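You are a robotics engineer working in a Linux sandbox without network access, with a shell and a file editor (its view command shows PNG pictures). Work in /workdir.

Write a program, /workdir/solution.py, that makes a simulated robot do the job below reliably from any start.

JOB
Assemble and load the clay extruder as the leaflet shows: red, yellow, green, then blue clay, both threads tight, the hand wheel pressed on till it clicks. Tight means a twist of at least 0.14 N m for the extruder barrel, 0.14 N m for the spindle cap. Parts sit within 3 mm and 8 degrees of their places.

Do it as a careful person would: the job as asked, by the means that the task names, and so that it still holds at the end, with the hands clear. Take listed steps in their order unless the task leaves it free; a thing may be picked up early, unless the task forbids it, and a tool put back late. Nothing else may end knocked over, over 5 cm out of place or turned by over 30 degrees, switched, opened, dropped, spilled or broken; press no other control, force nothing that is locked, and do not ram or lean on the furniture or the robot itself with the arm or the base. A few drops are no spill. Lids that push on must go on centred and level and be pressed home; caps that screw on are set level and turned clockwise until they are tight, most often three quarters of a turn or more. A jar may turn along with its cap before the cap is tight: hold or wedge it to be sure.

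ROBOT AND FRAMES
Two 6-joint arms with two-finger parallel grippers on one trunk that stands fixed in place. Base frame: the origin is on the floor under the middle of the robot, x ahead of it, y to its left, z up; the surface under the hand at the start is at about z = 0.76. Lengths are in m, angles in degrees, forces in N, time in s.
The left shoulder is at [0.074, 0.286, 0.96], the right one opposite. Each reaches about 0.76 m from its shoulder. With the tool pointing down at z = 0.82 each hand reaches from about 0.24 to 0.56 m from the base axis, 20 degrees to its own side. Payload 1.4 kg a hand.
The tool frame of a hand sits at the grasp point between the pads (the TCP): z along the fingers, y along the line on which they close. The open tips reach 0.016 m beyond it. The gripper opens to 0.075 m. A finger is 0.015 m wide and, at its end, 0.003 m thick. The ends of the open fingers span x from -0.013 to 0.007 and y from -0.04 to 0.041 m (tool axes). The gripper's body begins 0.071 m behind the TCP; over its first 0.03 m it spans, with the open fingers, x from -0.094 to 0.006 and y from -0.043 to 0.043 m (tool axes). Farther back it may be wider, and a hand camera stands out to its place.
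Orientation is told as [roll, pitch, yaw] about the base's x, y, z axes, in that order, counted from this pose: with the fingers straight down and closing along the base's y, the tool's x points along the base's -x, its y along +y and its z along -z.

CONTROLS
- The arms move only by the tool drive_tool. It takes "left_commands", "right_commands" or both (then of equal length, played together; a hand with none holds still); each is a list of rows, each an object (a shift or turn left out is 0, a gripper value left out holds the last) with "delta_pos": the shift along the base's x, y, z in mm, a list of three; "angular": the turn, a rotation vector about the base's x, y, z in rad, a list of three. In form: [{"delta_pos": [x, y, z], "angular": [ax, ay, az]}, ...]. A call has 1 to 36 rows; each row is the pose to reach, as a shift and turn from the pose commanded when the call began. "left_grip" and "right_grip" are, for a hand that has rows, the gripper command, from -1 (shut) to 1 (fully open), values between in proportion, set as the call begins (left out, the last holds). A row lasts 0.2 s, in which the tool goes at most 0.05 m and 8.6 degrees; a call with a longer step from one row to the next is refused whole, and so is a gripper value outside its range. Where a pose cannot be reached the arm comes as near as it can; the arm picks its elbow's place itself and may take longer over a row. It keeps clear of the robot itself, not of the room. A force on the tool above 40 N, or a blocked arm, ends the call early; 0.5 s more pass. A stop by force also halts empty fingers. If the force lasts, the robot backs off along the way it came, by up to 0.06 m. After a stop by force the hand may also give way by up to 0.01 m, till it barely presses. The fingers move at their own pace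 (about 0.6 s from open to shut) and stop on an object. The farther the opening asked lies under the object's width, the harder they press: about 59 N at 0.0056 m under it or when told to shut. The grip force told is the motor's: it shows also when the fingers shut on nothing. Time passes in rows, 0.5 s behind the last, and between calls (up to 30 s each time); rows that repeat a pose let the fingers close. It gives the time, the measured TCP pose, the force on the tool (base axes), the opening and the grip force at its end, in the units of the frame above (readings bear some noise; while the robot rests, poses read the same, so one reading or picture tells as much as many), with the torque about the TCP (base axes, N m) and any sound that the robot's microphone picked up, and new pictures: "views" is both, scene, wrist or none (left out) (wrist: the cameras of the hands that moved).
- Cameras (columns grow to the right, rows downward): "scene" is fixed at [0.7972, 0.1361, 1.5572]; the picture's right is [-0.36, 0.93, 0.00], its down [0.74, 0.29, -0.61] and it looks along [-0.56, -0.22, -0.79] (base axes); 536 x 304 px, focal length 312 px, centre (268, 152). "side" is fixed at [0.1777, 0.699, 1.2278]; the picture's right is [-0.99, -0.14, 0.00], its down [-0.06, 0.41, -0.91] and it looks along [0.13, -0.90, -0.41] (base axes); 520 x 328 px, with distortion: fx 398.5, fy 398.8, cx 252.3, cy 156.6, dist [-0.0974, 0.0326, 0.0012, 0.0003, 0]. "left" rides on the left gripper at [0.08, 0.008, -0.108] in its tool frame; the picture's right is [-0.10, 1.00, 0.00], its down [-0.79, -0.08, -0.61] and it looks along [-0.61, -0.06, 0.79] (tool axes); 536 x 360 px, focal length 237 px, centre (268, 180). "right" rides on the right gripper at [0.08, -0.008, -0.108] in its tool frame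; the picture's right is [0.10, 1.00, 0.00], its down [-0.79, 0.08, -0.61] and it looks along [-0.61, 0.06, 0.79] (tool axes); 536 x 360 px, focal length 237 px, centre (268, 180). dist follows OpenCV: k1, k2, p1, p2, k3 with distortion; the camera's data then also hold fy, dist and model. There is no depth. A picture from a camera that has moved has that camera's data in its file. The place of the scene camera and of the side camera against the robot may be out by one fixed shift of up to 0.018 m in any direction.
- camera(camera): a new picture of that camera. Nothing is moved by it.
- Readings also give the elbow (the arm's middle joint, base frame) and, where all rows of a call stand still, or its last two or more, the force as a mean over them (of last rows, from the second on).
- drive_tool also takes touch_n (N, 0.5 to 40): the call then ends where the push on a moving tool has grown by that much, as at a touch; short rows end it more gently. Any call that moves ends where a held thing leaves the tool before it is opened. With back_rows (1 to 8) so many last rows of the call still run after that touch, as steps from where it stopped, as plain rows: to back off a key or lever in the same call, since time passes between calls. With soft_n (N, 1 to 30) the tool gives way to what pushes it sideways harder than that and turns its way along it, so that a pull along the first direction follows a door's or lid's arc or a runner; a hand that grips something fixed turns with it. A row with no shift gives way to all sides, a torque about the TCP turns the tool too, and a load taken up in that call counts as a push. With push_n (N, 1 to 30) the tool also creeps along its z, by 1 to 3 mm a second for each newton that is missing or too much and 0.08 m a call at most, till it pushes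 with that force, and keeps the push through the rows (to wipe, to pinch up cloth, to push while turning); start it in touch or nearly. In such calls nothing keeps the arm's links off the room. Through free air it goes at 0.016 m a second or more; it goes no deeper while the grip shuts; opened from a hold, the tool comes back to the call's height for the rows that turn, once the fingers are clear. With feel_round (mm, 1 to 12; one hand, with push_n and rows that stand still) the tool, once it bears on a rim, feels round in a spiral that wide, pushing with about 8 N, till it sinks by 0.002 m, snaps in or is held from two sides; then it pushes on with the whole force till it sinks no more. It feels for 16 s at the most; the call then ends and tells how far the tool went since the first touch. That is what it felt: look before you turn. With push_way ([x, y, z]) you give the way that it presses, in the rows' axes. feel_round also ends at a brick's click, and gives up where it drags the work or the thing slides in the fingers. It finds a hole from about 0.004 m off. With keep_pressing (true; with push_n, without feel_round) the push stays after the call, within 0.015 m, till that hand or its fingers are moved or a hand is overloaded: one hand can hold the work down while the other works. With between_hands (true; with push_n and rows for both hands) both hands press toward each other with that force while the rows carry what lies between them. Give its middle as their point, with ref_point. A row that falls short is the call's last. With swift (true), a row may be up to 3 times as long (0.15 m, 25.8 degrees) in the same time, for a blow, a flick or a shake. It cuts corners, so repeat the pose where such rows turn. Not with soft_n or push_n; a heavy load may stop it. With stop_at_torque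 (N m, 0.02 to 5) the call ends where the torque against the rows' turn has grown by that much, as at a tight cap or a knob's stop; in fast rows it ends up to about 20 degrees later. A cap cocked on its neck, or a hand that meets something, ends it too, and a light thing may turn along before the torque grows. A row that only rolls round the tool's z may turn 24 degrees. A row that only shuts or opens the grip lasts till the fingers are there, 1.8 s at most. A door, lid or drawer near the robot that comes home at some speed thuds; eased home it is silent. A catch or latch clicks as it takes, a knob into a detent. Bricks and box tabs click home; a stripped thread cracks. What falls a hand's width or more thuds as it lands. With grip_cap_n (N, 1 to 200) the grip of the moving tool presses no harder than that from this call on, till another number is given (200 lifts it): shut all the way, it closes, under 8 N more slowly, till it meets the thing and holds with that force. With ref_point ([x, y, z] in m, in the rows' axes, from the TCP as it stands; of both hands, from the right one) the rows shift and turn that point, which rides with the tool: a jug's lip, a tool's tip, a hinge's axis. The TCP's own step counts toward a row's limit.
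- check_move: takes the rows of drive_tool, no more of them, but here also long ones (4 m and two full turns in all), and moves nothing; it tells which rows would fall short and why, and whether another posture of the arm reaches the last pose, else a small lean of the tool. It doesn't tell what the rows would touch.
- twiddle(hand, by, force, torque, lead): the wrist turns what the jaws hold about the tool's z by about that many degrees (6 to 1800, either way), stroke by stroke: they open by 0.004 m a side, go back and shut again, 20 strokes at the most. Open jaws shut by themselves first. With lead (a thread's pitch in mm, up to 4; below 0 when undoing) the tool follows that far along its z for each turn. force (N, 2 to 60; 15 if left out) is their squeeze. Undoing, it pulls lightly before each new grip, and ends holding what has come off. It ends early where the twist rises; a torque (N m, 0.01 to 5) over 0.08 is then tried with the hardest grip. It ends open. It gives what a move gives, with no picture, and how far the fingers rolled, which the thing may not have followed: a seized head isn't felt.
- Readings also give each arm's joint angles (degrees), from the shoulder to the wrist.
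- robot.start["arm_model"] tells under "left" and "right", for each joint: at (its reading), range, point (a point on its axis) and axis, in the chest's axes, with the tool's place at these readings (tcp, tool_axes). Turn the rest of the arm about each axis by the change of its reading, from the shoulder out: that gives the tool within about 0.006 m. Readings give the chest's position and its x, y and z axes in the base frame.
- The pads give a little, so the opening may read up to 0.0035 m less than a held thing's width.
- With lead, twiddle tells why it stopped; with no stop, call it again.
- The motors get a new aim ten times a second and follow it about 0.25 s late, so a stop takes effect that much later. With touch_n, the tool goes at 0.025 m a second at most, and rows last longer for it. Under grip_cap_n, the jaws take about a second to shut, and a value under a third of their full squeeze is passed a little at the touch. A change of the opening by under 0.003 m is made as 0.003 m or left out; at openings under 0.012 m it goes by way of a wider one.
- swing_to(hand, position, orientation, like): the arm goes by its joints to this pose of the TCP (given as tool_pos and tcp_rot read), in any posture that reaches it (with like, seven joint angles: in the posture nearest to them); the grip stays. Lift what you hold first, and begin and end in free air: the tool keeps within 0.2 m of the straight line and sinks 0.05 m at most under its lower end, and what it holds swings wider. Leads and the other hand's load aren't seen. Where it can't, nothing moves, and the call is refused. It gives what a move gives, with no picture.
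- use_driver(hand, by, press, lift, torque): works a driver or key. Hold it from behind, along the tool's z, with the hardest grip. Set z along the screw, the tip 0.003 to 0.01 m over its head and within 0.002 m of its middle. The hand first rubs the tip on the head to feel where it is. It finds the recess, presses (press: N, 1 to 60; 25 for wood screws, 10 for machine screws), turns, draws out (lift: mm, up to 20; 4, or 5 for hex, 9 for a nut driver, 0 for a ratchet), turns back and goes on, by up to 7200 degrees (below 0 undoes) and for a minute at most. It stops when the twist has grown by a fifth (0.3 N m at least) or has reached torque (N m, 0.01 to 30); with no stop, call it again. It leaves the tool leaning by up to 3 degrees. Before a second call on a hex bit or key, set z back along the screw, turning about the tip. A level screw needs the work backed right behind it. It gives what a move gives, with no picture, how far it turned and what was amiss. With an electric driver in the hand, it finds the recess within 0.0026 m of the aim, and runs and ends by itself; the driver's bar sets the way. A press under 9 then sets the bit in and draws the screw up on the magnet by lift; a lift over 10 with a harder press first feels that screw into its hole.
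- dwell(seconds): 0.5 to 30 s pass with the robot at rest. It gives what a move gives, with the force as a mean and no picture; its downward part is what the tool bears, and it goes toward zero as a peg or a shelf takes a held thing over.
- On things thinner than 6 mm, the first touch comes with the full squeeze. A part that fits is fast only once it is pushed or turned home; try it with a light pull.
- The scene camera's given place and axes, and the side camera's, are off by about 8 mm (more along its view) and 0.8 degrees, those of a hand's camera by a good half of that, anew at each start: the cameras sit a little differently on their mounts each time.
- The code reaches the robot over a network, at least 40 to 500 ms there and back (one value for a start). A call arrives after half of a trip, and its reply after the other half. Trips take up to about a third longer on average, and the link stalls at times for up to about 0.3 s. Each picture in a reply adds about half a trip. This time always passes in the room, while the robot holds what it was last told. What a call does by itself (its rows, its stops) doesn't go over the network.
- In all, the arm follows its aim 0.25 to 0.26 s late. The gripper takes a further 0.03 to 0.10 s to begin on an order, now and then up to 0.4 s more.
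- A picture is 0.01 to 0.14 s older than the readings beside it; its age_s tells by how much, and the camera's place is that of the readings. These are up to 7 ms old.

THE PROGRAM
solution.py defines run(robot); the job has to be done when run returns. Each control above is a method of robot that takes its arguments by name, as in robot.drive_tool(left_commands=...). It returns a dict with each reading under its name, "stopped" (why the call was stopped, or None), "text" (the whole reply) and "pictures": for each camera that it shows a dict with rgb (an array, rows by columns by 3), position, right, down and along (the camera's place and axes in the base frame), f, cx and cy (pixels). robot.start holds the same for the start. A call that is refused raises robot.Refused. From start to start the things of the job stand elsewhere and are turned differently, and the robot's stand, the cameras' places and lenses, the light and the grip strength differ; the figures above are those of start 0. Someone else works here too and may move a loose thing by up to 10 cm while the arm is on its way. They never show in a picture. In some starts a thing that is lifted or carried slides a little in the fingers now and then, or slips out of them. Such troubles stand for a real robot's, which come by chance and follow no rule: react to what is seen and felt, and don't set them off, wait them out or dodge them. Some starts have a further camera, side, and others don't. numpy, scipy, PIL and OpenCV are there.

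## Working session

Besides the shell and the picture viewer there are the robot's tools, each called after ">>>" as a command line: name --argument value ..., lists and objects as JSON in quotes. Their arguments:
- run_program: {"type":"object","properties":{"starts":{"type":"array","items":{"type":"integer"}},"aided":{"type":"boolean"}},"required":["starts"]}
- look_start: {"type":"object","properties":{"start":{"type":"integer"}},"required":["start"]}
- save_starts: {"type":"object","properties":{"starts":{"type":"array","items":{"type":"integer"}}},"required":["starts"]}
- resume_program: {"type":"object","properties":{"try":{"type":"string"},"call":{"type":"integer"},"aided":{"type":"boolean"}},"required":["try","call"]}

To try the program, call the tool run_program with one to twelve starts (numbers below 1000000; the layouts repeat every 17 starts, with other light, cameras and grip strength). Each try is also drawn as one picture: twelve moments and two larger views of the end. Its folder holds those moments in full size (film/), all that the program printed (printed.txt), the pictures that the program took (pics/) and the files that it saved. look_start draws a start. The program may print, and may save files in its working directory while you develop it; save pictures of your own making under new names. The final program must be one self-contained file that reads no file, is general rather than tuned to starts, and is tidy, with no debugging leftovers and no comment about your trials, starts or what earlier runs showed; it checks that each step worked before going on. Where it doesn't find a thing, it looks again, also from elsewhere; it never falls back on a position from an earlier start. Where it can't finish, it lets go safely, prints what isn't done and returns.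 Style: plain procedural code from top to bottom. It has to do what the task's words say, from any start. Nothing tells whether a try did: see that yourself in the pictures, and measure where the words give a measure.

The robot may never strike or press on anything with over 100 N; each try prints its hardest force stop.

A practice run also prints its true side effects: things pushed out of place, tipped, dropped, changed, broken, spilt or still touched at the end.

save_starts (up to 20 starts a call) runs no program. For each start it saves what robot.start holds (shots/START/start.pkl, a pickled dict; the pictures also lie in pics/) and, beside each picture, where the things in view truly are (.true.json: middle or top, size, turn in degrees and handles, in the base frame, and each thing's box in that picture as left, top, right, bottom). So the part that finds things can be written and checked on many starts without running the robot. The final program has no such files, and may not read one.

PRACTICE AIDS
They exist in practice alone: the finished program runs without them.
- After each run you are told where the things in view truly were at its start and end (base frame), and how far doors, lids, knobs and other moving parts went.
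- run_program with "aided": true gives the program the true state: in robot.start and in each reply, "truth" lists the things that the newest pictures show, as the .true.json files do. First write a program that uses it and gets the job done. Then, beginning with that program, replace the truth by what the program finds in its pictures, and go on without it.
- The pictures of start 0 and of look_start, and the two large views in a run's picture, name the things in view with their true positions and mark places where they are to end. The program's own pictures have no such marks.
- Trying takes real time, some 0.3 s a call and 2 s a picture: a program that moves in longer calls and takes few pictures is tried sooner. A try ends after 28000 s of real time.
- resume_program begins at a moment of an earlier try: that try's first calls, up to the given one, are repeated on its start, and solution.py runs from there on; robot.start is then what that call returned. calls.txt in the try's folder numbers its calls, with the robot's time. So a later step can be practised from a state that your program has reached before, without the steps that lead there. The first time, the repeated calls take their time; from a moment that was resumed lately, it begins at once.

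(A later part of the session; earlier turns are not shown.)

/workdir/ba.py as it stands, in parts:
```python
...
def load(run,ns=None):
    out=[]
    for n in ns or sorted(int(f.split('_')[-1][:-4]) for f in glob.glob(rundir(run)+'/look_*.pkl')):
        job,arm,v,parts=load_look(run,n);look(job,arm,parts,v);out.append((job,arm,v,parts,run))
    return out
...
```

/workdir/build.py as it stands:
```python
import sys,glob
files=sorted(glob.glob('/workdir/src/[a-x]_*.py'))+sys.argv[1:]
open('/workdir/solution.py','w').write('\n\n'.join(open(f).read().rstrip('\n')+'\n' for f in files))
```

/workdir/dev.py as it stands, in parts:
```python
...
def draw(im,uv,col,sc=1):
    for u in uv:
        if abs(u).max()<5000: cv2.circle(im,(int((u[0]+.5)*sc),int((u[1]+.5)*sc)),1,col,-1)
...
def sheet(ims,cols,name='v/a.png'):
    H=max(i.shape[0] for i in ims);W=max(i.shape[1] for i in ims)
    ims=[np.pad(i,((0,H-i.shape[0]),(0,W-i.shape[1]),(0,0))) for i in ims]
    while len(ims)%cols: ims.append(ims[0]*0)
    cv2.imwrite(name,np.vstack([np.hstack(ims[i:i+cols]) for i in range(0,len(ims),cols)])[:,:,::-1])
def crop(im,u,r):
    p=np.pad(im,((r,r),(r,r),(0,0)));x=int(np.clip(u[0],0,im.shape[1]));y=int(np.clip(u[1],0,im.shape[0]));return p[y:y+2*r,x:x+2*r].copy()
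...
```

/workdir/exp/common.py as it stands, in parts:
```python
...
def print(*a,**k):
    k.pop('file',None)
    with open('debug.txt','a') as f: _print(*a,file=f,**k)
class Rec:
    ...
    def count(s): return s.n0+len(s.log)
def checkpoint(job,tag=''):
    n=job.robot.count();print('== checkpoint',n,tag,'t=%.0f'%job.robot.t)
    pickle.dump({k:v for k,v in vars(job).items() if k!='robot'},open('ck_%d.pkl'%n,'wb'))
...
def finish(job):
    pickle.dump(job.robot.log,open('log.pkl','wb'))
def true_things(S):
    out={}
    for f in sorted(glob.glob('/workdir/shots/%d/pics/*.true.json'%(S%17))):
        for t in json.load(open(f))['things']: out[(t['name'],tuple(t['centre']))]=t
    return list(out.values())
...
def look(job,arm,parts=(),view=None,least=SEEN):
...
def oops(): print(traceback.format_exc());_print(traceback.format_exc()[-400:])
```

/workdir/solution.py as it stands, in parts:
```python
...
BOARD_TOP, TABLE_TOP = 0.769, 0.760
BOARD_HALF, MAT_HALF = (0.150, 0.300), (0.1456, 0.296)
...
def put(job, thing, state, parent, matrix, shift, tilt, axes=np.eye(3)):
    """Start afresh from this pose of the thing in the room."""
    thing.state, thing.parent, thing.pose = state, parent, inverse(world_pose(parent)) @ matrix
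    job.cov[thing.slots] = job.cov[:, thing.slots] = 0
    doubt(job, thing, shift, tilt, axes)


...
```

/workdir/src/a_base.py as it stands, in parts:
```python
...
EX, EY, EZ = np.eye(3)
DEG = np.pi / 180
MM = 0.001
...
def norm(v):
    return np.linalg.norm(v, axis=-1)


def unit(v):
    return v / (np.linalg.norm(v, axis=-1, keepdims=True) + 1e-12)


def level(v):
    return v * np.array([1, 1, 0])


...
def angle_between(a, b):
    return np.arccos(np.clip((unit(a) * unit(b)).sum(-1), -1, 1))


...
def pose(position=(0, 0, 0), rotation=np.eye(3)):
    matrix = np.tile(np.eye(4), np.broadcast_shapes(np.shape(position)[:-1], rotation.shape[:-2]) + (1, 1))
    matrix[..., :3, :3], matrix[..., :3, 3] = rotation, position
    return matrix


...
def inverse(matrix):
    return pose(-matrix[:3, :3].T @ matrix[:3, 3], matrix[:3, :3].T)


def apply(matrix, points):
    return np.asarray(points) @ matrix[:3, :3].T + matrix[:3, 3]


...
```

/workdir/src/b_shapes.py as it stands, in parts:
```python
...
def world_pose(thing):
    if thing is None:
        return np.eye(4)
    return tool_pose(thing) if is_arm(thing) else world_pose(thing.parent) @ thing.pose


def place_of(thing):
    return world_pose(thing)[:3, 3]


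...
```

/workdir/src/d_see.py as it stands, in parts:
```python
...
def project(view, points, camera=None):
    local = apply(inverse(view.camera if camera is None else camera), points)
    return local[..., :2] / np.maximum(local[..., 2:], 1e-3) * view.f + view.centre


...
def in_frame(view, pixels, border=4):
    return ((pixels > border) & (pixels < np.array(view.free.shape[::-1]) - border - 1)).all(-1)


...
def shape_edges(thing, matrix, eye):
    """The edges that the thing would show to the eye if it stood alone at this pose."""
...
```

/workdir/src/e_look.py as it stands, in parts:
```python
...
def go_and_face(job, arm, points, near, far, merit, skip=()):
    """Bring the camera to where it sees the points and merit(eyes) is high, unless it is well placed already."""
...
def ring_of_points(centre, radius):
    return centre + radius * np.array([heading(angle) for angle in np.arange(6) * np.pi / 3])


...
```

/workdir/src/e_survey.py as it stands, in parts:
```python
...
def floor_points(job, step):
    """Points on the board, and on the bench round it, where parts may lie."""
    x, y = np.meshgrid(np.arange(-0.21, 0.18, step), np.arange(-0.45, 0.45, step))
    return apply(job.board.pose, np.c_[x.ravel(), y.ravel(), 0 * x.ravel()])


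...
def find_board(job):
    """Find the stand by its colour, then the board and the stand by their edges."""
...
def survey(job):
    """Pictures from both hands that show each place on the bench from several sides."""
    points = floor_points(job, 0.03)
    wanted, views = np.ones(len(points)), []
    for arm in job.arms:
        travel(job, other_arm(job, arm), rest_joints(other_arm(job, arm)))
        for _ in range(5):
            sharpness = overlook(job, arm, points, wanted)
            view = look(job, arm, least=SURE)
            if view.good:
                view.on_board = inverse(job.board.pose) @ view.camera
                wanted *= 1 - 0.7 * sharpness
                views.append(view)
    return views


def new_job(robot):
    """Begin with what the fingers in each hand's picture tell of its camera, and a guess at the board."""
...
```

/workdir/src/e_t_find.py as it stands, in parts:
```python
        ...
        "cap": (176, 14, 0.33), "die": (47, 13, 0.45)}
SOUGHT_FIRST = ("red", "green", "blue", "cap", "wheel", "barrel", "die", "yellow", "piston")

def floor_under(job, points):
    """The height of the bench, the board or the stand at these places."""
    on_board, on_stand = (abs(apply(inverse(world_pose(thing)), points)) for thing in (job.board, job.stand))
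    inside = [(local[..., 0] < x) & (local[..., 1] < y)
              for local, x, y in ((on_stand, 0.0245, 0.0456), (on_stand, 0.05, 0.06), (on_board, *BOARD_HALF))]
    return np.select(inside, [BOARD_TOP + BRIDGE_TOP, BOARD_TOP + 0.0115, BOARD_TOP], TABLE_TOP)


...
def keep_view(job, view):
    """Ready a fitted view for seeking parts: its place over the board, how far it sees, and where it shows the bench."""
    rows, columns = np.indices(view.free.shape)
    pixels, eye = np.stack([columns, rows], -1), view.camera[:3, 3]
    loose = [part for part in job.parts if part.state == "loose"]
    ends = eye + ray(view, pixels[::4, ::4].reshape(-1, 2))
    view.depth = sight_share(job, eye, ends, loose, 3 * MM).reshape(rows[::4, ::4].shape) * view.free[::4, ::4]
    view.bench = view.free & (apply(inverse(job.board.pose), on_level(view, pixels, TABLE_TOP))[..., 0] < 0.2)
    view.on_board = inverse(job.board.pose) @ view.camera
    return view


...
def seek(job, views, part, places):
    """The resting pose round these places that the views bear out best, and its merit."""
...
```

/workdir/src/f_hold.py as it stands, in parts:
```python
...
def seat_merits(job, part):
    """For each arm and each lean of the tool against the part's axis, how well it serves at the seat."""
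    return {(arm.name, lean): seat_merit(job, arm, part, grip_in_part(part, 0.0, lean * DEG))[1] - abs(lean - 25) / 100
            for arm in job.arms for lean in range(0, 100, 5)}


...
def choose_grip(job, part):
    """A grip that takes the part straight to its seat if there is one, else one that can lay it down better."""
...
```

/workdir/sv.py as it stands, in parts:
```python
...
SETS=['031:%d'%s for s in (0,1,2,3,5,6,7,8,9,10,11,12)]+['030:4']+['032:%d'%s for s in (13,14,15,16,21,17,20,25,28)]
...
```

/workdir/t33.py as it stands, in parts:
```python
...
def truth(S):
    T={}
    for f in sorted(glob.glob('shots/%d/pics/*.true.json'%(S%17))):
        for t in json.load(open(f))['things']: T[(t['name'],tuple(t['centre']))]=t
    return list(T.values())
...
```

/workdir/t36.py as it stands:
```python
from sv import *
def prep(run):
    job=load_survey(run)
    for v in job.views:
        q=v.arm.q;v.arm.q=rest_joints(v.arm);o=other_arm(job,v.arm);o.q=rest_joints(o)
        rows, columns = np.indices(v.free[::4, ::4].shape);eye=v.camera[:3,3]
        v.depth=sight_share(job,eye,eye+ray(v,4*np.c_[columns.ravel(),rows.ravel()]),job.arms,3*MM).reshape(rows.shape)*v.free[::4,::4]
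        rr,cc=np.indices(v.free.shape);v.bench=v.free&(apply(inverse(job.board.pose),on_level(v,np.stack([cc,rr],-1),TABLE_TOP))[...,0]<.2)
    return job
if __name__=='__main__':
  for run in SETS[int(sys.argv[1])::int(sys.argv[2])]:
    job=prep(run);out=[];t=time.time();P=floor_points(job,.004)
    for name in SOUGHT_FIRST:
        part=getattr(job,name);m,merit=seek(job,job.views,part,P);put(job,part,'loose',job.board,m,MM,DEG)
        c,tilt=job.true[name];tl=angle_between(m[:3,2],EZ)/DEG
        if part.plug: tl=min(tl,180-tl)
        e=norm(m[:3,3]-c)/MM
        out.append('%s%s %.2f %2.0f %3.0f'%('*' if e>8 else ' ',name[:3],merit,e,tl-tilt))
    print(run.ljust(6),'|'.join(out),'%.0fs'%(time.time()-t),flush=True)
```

```bash
cd /workdir && python - <<'E'
s=open('src/e_t_find.py').read()
s=s.replace('"barrel", "die", "yellow", "piston")','"barrel", "yellow", "die", "piston")').replace("(on_board, *BOARD_HALF))]","(on_board, 0.148, 0.298))]")
open('src/e_t_find.py','w').write(s)
s=open('t36.py').read()
s=s.replace("    print(run.ljust(6)","    pickle.dump({p.name:world_pose(p) for p in job.parts},open('/tmp/found_%s.pkl'%run,'wb'))\n    print(run.ljust(6)")
open('t36.py','w').write(s)
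E
export OMP_NUM_THREADS=1 OPENBLAS_NUM_THREADS=1; (python t36.py 0 2 > /tmp/d0.txt 2>&1 & python t36.py 1 2 > /tmp/d1.txt 2>&1; wait; cat /tmp/d0.txt /tmp/d1.txt | cut -c1-7,122-)
cat > t39.py <<'E'
from t36 import *
for run in SETS[int(sys.argv[1]):17:int(sys.argv[2])]:
    job=prep(run);F=pickle.load(open('/tmp/found_%s.pkl'%run,'rb'));out=[];t=time.time()
    for p in job.parts: put(job,p,'loose',job.board,F[p.name],MM,DEG)
    for p in job.parts:
        try:
            g=choose_grip(job,p);sm=p.seat_merits.get((g.arm.name,g.lean),-9)
            out.append('%s %s%4d %4.1f %4.1f'%(p.name[:3],g.arm.name[0],g.lean,g.merit,sm))
        except Trouble as e: out.append('%s  NONE          '%p.name[:3])
        z=dict(die=.829,barrel=.869,red=.844,yellow=.862,green=.88,blue=.898,piston=.914,cap=.947,wheel=.986)[p.name]
        put(job,p,'fitted',job.stand,pose(level(place_of(job.stand))+EZ*z),MM,DEG)
    print(run.ljust(6),'|'.join(out),'%.0fs'%(time.time()-t),flush=True)
E
(python t39.py 0 2 > /tmp/d0.txt 2>&1 & python t39.py 1 2 > /tmp/d1.txt 2>&1; wait; cat /tmp/d0.txt /tmp/d1.txt)
```

```text
031:0     0| die 0.13  1   0| pis 0.32  1   0 21s
031:2     0| die 0.30  1   0| pis 0.32  1   0 26s
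031:5  2   0|*die 0.15 230   0| pis 0.32  2   0 20s
031:7     0| die 0.23  1   0| pis 0.19  5 -22 19s
031:9     0| die 0.37  1   0| pis 0.28  1   0 20s
031:11   -0| die 0.46  1   0| pis 0.15  5 -75 24s
030:4     0| die 0.30  2   0| pis 0.28  2   0 22s
032:14   90| die 0.42  1   0|*pis 0.13 199  -0 23s
032:16    0| die 0.29  1   0| pis 0.32  1   0 23s
032:17    0| die 0.24  1   0| pis 0.31  1   0 21s
032:25    0| die 0.25  1   0| pis 0.25  1   0 19s
031:1     0| die 0.33  1   0| pis 0.32  2   0 24s
031:3     0| die 0.19  0  -7| pis 0.33  2   0 21s
031:6     0| die 0.28  1   0| pis 0.31  2   0 22s
031:8     0| die 0.29  1   0| pis 0.21  7  90 20s
031:10    0| die 0.46  1   0| pis 0.30  2   0 24s
031:12    0| die 0.18  4 -16| pis 0.32  2   0 19s
032:13    0| die 0.18  1   0| pis 0.32  2   0 21s
032:15    0| die 0.28  1   0|*pis 0.12 340 -57 21s
032:21    0| die 0.44  2   0| pis 0.25  1   0 25s
032:20    0| die 0.25  1  -7| pis 0.32  1   0 24s
032:28   -0| die 0.40  1   0|*pis 0.14 431 -90 22s
031:0  die l -60  1.4 -9.0|bar l  80  1.6  0.4|red l  30  2.0  0.9|yel r  25  1.9  1.0|gre r  25  2.0  1.0|blu r -35  1.4 -9.0|pis l  25  2.0  1.0|cap r  85  1.0  0.4|whe r  30  1.9  0.9 4s
031:2  die r  25  2.0  1.0|bar l -95  1.9 -9.0|red r  35  1.8  0.9|yel r  35  2.0  0.9|gre r  35  1.9  0.9|blu r  35  2.0  0.9|pis r  35  2.0  0.9|cap l -85  1.8 -9.0|whe r  45  2.0  0.8 5s
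031:5  die l  25  2.0  1.0|bar l  75  1.5  0.5|red l  25  2.0  1.0|yel l -30  1.2 -9.0|gre l  25  2.0  1.0|blu l  25  1.9  1.0|pis r  30  1.8  0.9|cap r  90  0.9  0.3|whe l  30  1.9  0.9 4s
031:7  die l  25  2.0  1.0|bar l  60  1.4  0.6|red r  25  2.0  1.0|yel r  40  1.6  0.8|gre r  25  2.0  1.0|blu l  25  1.7  1.0|pis l  25  1.8  1.0|cap l  80  1.2  0.4|whe l  30  1.9  0.9 3s
031:9  die r  30  0.9  0.9|bar l  65  1.8  0.6|red l  25  2.0  1.0|yel l  45  1.8  0.8|gre l  30  2.0  0.9|blu l  25  2.0  1.0|pis l  25  2.0  1.0|cap l  90  1.0 -0.3|whe r  45  2.0  0.7 3s
031:11 die r  25  2.0  1.0|bar l -95  1.9 -9.0|red r  25  2.0  1.0|yel r  60  1.9  0.6|gre r  25  2.0  1.0|blu r  25  2.0  1.0|pis r  40  1.8  0.8|cap r  60  1.1  0.6|whe r  35  2.0  0.9 3s
030:4  die r  30  1.8  0.9|bar l  90  1.5 -0.1|red r  40  1.9  0.8|yel r  40  2.0  0.8|gre r  40  2.0  0.8|blu r  40  2.0  0.8|pis l  45  2.0  0.7|cap r-115  1.8 -9.0|whe r  50  1.8  0.7 4s
032:14 die r  25  2.0  1.0|bar l  60  1.7  0.6|red r  35  2.0  0.9|yel r  70  1.7  0.5|gre r  35  2.0  0.9|blu r  35  2.0  0.9|pis  NONE          |cap l  70  1.0  0.5|whe r  45  2.0  0.8 3s
032:16 die l  25  1.9  1.0|bar r  80  1.6  0.4|red l  25  2.0  1.0|yel l  25  1.9  1.0|gre l  25  1.7  1.0|blu r  25  2.0  1.0|pis r  25  1.6  1.0|cap r  90  1.2 -0.3|whe r  25  1.8  1.0 3s
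031:1  die l  35  2.0  0.9|bar l  80  2.0  0.4|red r  30  2.0  0.9|yel r  30  1.9  0.9|gre r  30  2.0  0.9|blu l  45  1.9  0.8|pis l  45  1.8  0.8|cap r  70  1.8  0.5|whe l  50  2.0  0.7 3s
031:3  die l  35  1.8  0.9|bar l  70  1.7  0.5|red r  35  1.8  0.9|yel r  35  2.0  0.9|gre r  35  2.0  0.9|blu r  35  2.0  0.9|pis r  35  2.0  0.9|cap r -85  1.8 -9.0|whe r  40  2.0  0.8 3s
031:6  die l  30  2.0  0.9|bar l  85  1.1  0.4|red l  45  2.0  0.8|yel r  50  1.8  0.6|gre l  40  0.6  0.8|blu l  40  2.0  0.8|pis l  40  2.0  0.8|cap r  70  1.8  0.5|whe l  50  1.6  0.7 2s
031:8  die l  25  2.0  1.0|bar l  60  1.7  0.6|red l  25  2.0  1.0|yel r  25  2.0  1.0|gre r  25  2.0  1.0|blu l  25  1.8  1.0|pis  NONE          |cap r 110  1.9 -9.0|whe r  30  1.8  0.9 4s
031:10 die l  25  2.0  1.0|bar l  75  1.3  0.5|red r  35  1.8  0.9|yel l  30  2.0  0.9|gre l  30  2.0  0.9|blu l  30  2.0  0.9|pis l  30  2.0  0.9|cap r  95  1.0 -0.1|whe r  40  1.9  0.8 3s
031:12 die r -35  1.2 -9.0|bar l  80  1.8  0.4|red r  25  2.0  1.0|yel r  25  1.9  1.0|gre l  45  1.5  0.8|blu l  30  2.0  0.9|pis l  30  2.0  0.9|cap r  85  0.8  0.4|whe r  30  2.0  0.9 3s
032:13 die r  25  2.0  1.0|bar l  65  1.7  0.6|red r  25  2.0  1.0|yel r  25  2.0  1.0|gre l  25  2.0  1.0|blu r  25  2.0  1.0|pis l  25  2.0  1.0|cap r  75  1.8  0.5|whe l  45  2.0  0.8 3s
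032:15 die r  35  1.8  0.9|bar l -95  1.9 -9.0|red l  30  2.0  0.9|yel r  45  2.0  0.8|gre l   0  1.9 -9.2|blu l  30  2.0  0.9|pis  NONE          |cap l-100  1.4 -9.0|whe l  35  2.0  0.9 5s
```

```bash
cd /workdir && export OMP_NUM_THREADS=1 OPENBLAS_NUM_THREADS=1; cat > t37.py <<'E'
from t36 import *
rows=[];Z=int(sys.argv[1])
for spec in sys.argv[2:]:
    run,name=spec.split('/');job=prep(run);part=getattr(job,name);c,tilt=job.true[name];P=floor_points(job,.004)
    F=pickle.load(open('/tmp/found_%s.pkl'%run,'rb'))
    for other in SOUGHT_FIRST[:SOUGHT_FIRST.index(name)]: put(job,getattr(job,other),'loose',job.board,F[other],MM,DEG)
    for tag,pl in (('local',P[norm((P-c)[:,:2])<.008+abs(part.shape.heart)]),):
        m,merit=seek(job,job.views,part,pl);print(spec,tag,round(merit,2),((m[:3,3]-c)/MM).round(1),round(angle_between(m[:3,2],EZ)/DEG),tilt,apply(inverse(job.board.pose),c),[t for t in truth(int(run.split(':')[1])) if name in t['name']][0].get('yaw'))
        ims=[];h=apply(m,EZ*part.shape.heart)
        for v in sorted(job.views,key=lambda v:norm(v.camera[:3,3]-h)):
            u=project(v,h)
            if in_frame(v,u) and v.free[int(u[1]),int(u[0])] and len(ims)<10:
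                im=up(v,Z);draw(im,project(v,shape_edges(part,m,v.camera[:3,3])[::3,:3]),(255,0,255),Z);ims.append(crop(im,u*Z,85)[::-1,::-1])
                ims.append(crop(cv2.resize(np.dstack([v.colours*255]*3).astype(np.uint8),None,fx=Z,fy=Z),u*Z,85)[::-1,::-1])
        rows+=ims+[ims[0]*0]*(10-len(ims))
sheet(rows,10)
E
python t37.py 5 032:14/piston 031:11/piston 032:15/piston 031:8/piston 031:7/piston 031:5/die 031:0/die
```

```text
032:14/piston local 0.12 [ 5.3  7.  -0.4] 90 90 [-0.015  0.316  0.001] 0.0
031:11/piston local 0.15 [ 2.7 -2.   3.6] 162 90 [-0.159  0.131  0.001] 90.0
032:15/piston local 0.1 [ 5.4 -2.   2.3] 154 90 [-0.16   0.003  0.001] -94.0
031:8/piston local 0.21 [ 4.8 -5.1  2.6] 90 0 [-0.163  0.163 -0.002] -97.0
031:7/piston local 0.19 [ 1.9  3.1 -2.9] 180 22 [0.018 0.311 0.001] 77.0
031:5/die local 0.07 [-15.2   2.1   5.6] 90 0 [-0.165  0.112 -0.004] 2.0
031:0/die local 0.13 [0.2 0.6 0.5] 155 25 [-0.158  0.104  0.   ] 131.0
```

View /workdir/v/a.png

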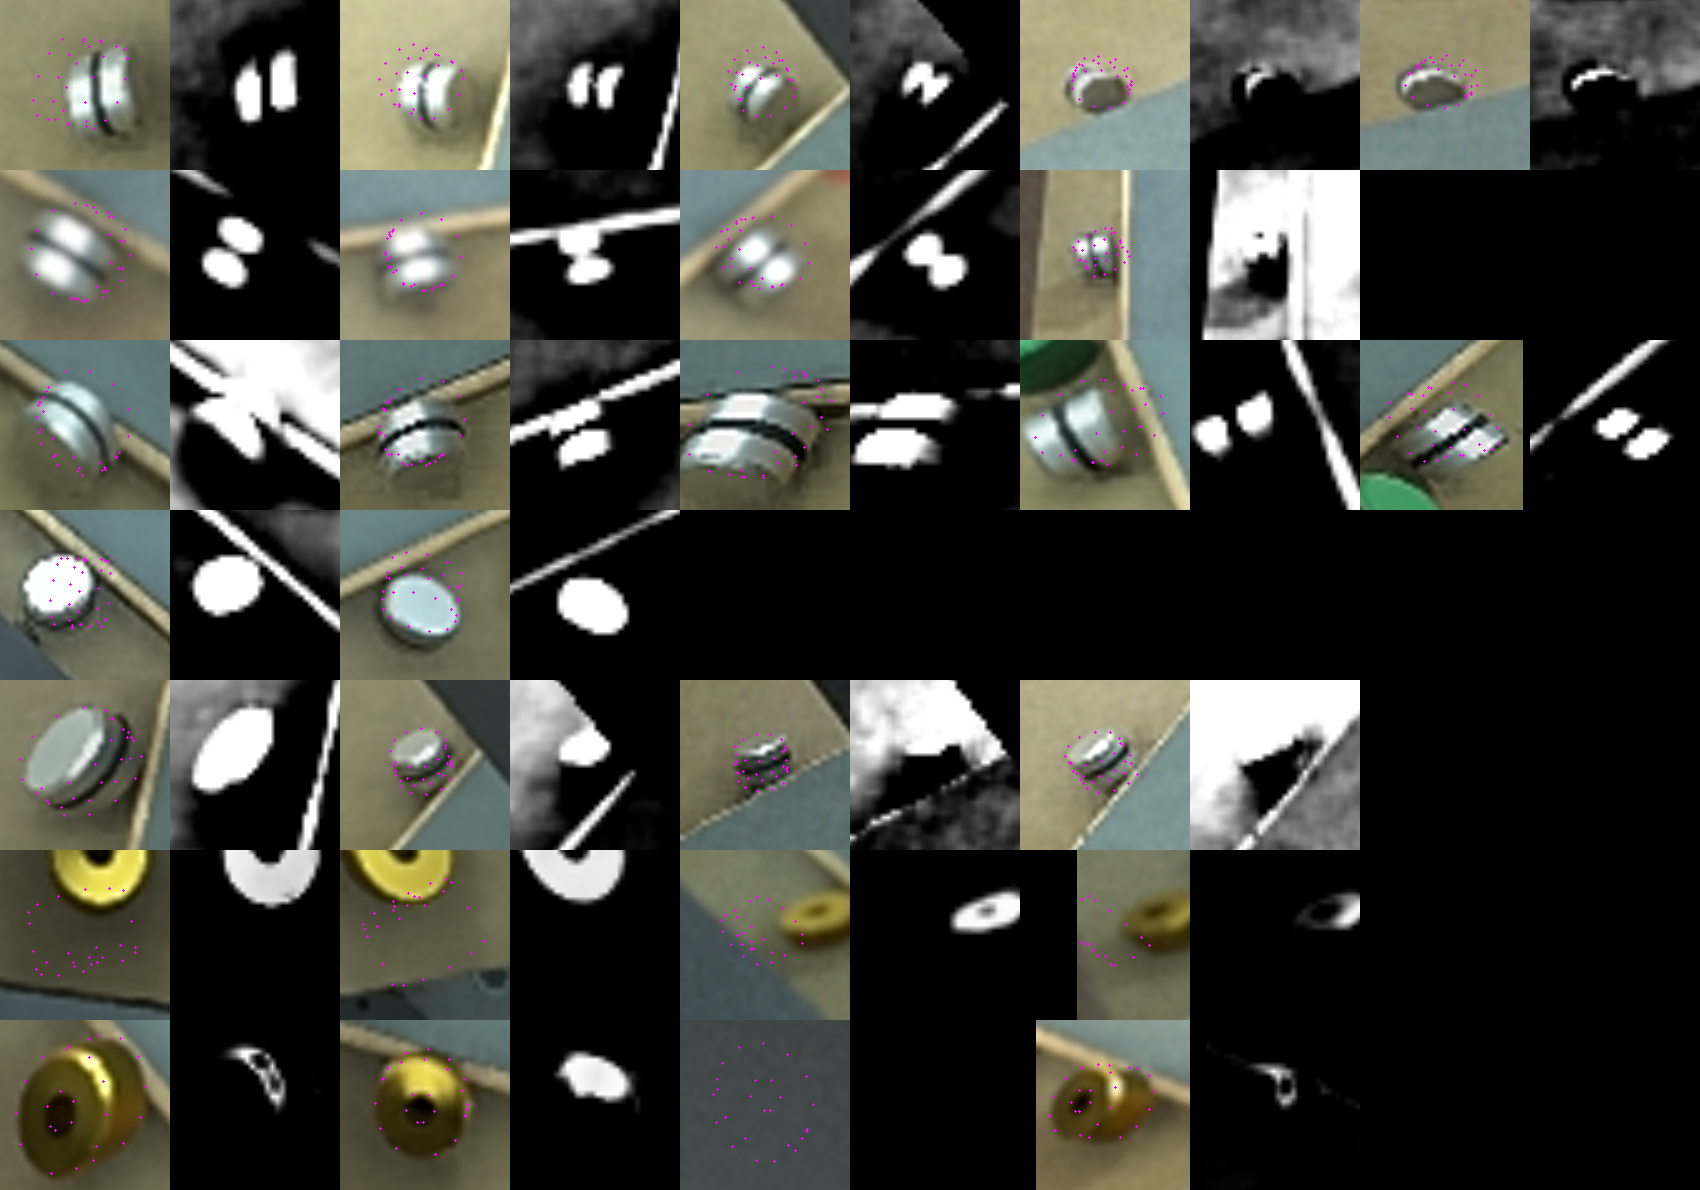

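```bash
cd /workdir && python - <<'E'
s=open('src/e_survey.py').read()
s=s.replace("                view.on_board = inverse(job.board.pose) @ view.camera\n","").replace("views.append(view)","views.append(keep_view(job, view))")
open('src/e_survey.py','w').write(s)
E
cat >> src/e_t_find.py <<'E'


def come_close(job, place, views):
    """Bring the nearer hand's camera close to the place, to see it from another side than in these views."""
    arm = min(job.arms, key=lambda one: norm(one.base - place) + 0.1 * norm(place_of(one) - place))
    sights = [unit(view.camera[:3, 3] - place) for view in views]

    def merit(eyes):
        rays = unit(eyes - place)
        apart = np.min([angle_between(rays, sight) for sight in sights] + [np.ones(len(eyes))], 0)
        return 1.5 * apart - 5 * norm(eyes - place) - 1.5 * abs(rays[:, 2] - 0.8)

    go_and_face(job, arm, np.vstack([place, ring_of_points(place, 0.025)]), 0.13, 0.24, merit, job.parts)
    return arm
E
cat > exp/e21.py <<'E'
def run(robot):
    job=new_job(Rec(robot));S=int(os.getcwd().split('start')[-1]) if 'start' in os.getcwd() else None
    try:
        find_board(job);views=survey(job);print(len(views),job.board.pose[:3,3],job.robot.t,time.process_time())
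        job.robot.camera(camera='scene');T=job.robot.truth
        b=np.array([t for t in T if t['name']=='extruder board'][0]['centre']);b[2]=BOARD_TOP
        cands=[s for s in range(17) if norm(np.array([t for t in true_things(s) if t['name']=='extruder board'][0]['centre'])[:2]-b[:2])<1e-3];print(cands)
        things=[t for t in true_things(cands[0]) if t['name'] in('brass die','piston','extruder barrel','spindle cap','hand wheel','clay pellet')]
        things=[t for t in things if t['name']!='clay pellet']+sorted([t for t in things if t['name']=='clay pellet'],key=lambda t:(-t['tilt'],t['centre'][2]))[:2]
        index=[]
        for t in sorted(things,key=lambda t:t['centre'][1]):
            V=[];ns=[]
            for k in range(3):
                place=apply(job.board.pose,np.array(t['centre'])-b)
                arm=come_close(job,place,V);V.append(look(job,arm));ns.append(job.robot.count())
            index.append((t,b,ns,[x for x in job.robot.truth if x['name']==t['name']]));pickle.dump(index,open('index.pkl','wb'))
        for v in views: v.rgb=v.rgb.astype(np.uint8);v.image=None
        job.views=views;checkpoint(job,'survey')
    except Exception: oops()
    finish(job)
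E
python build.py exp/common.py exp/e21.py; df -h /workdir | tail -1; du -sh runs
```

```text
/dev/vda        252G  2.8G   79G   4% /
1.2G	runs
```

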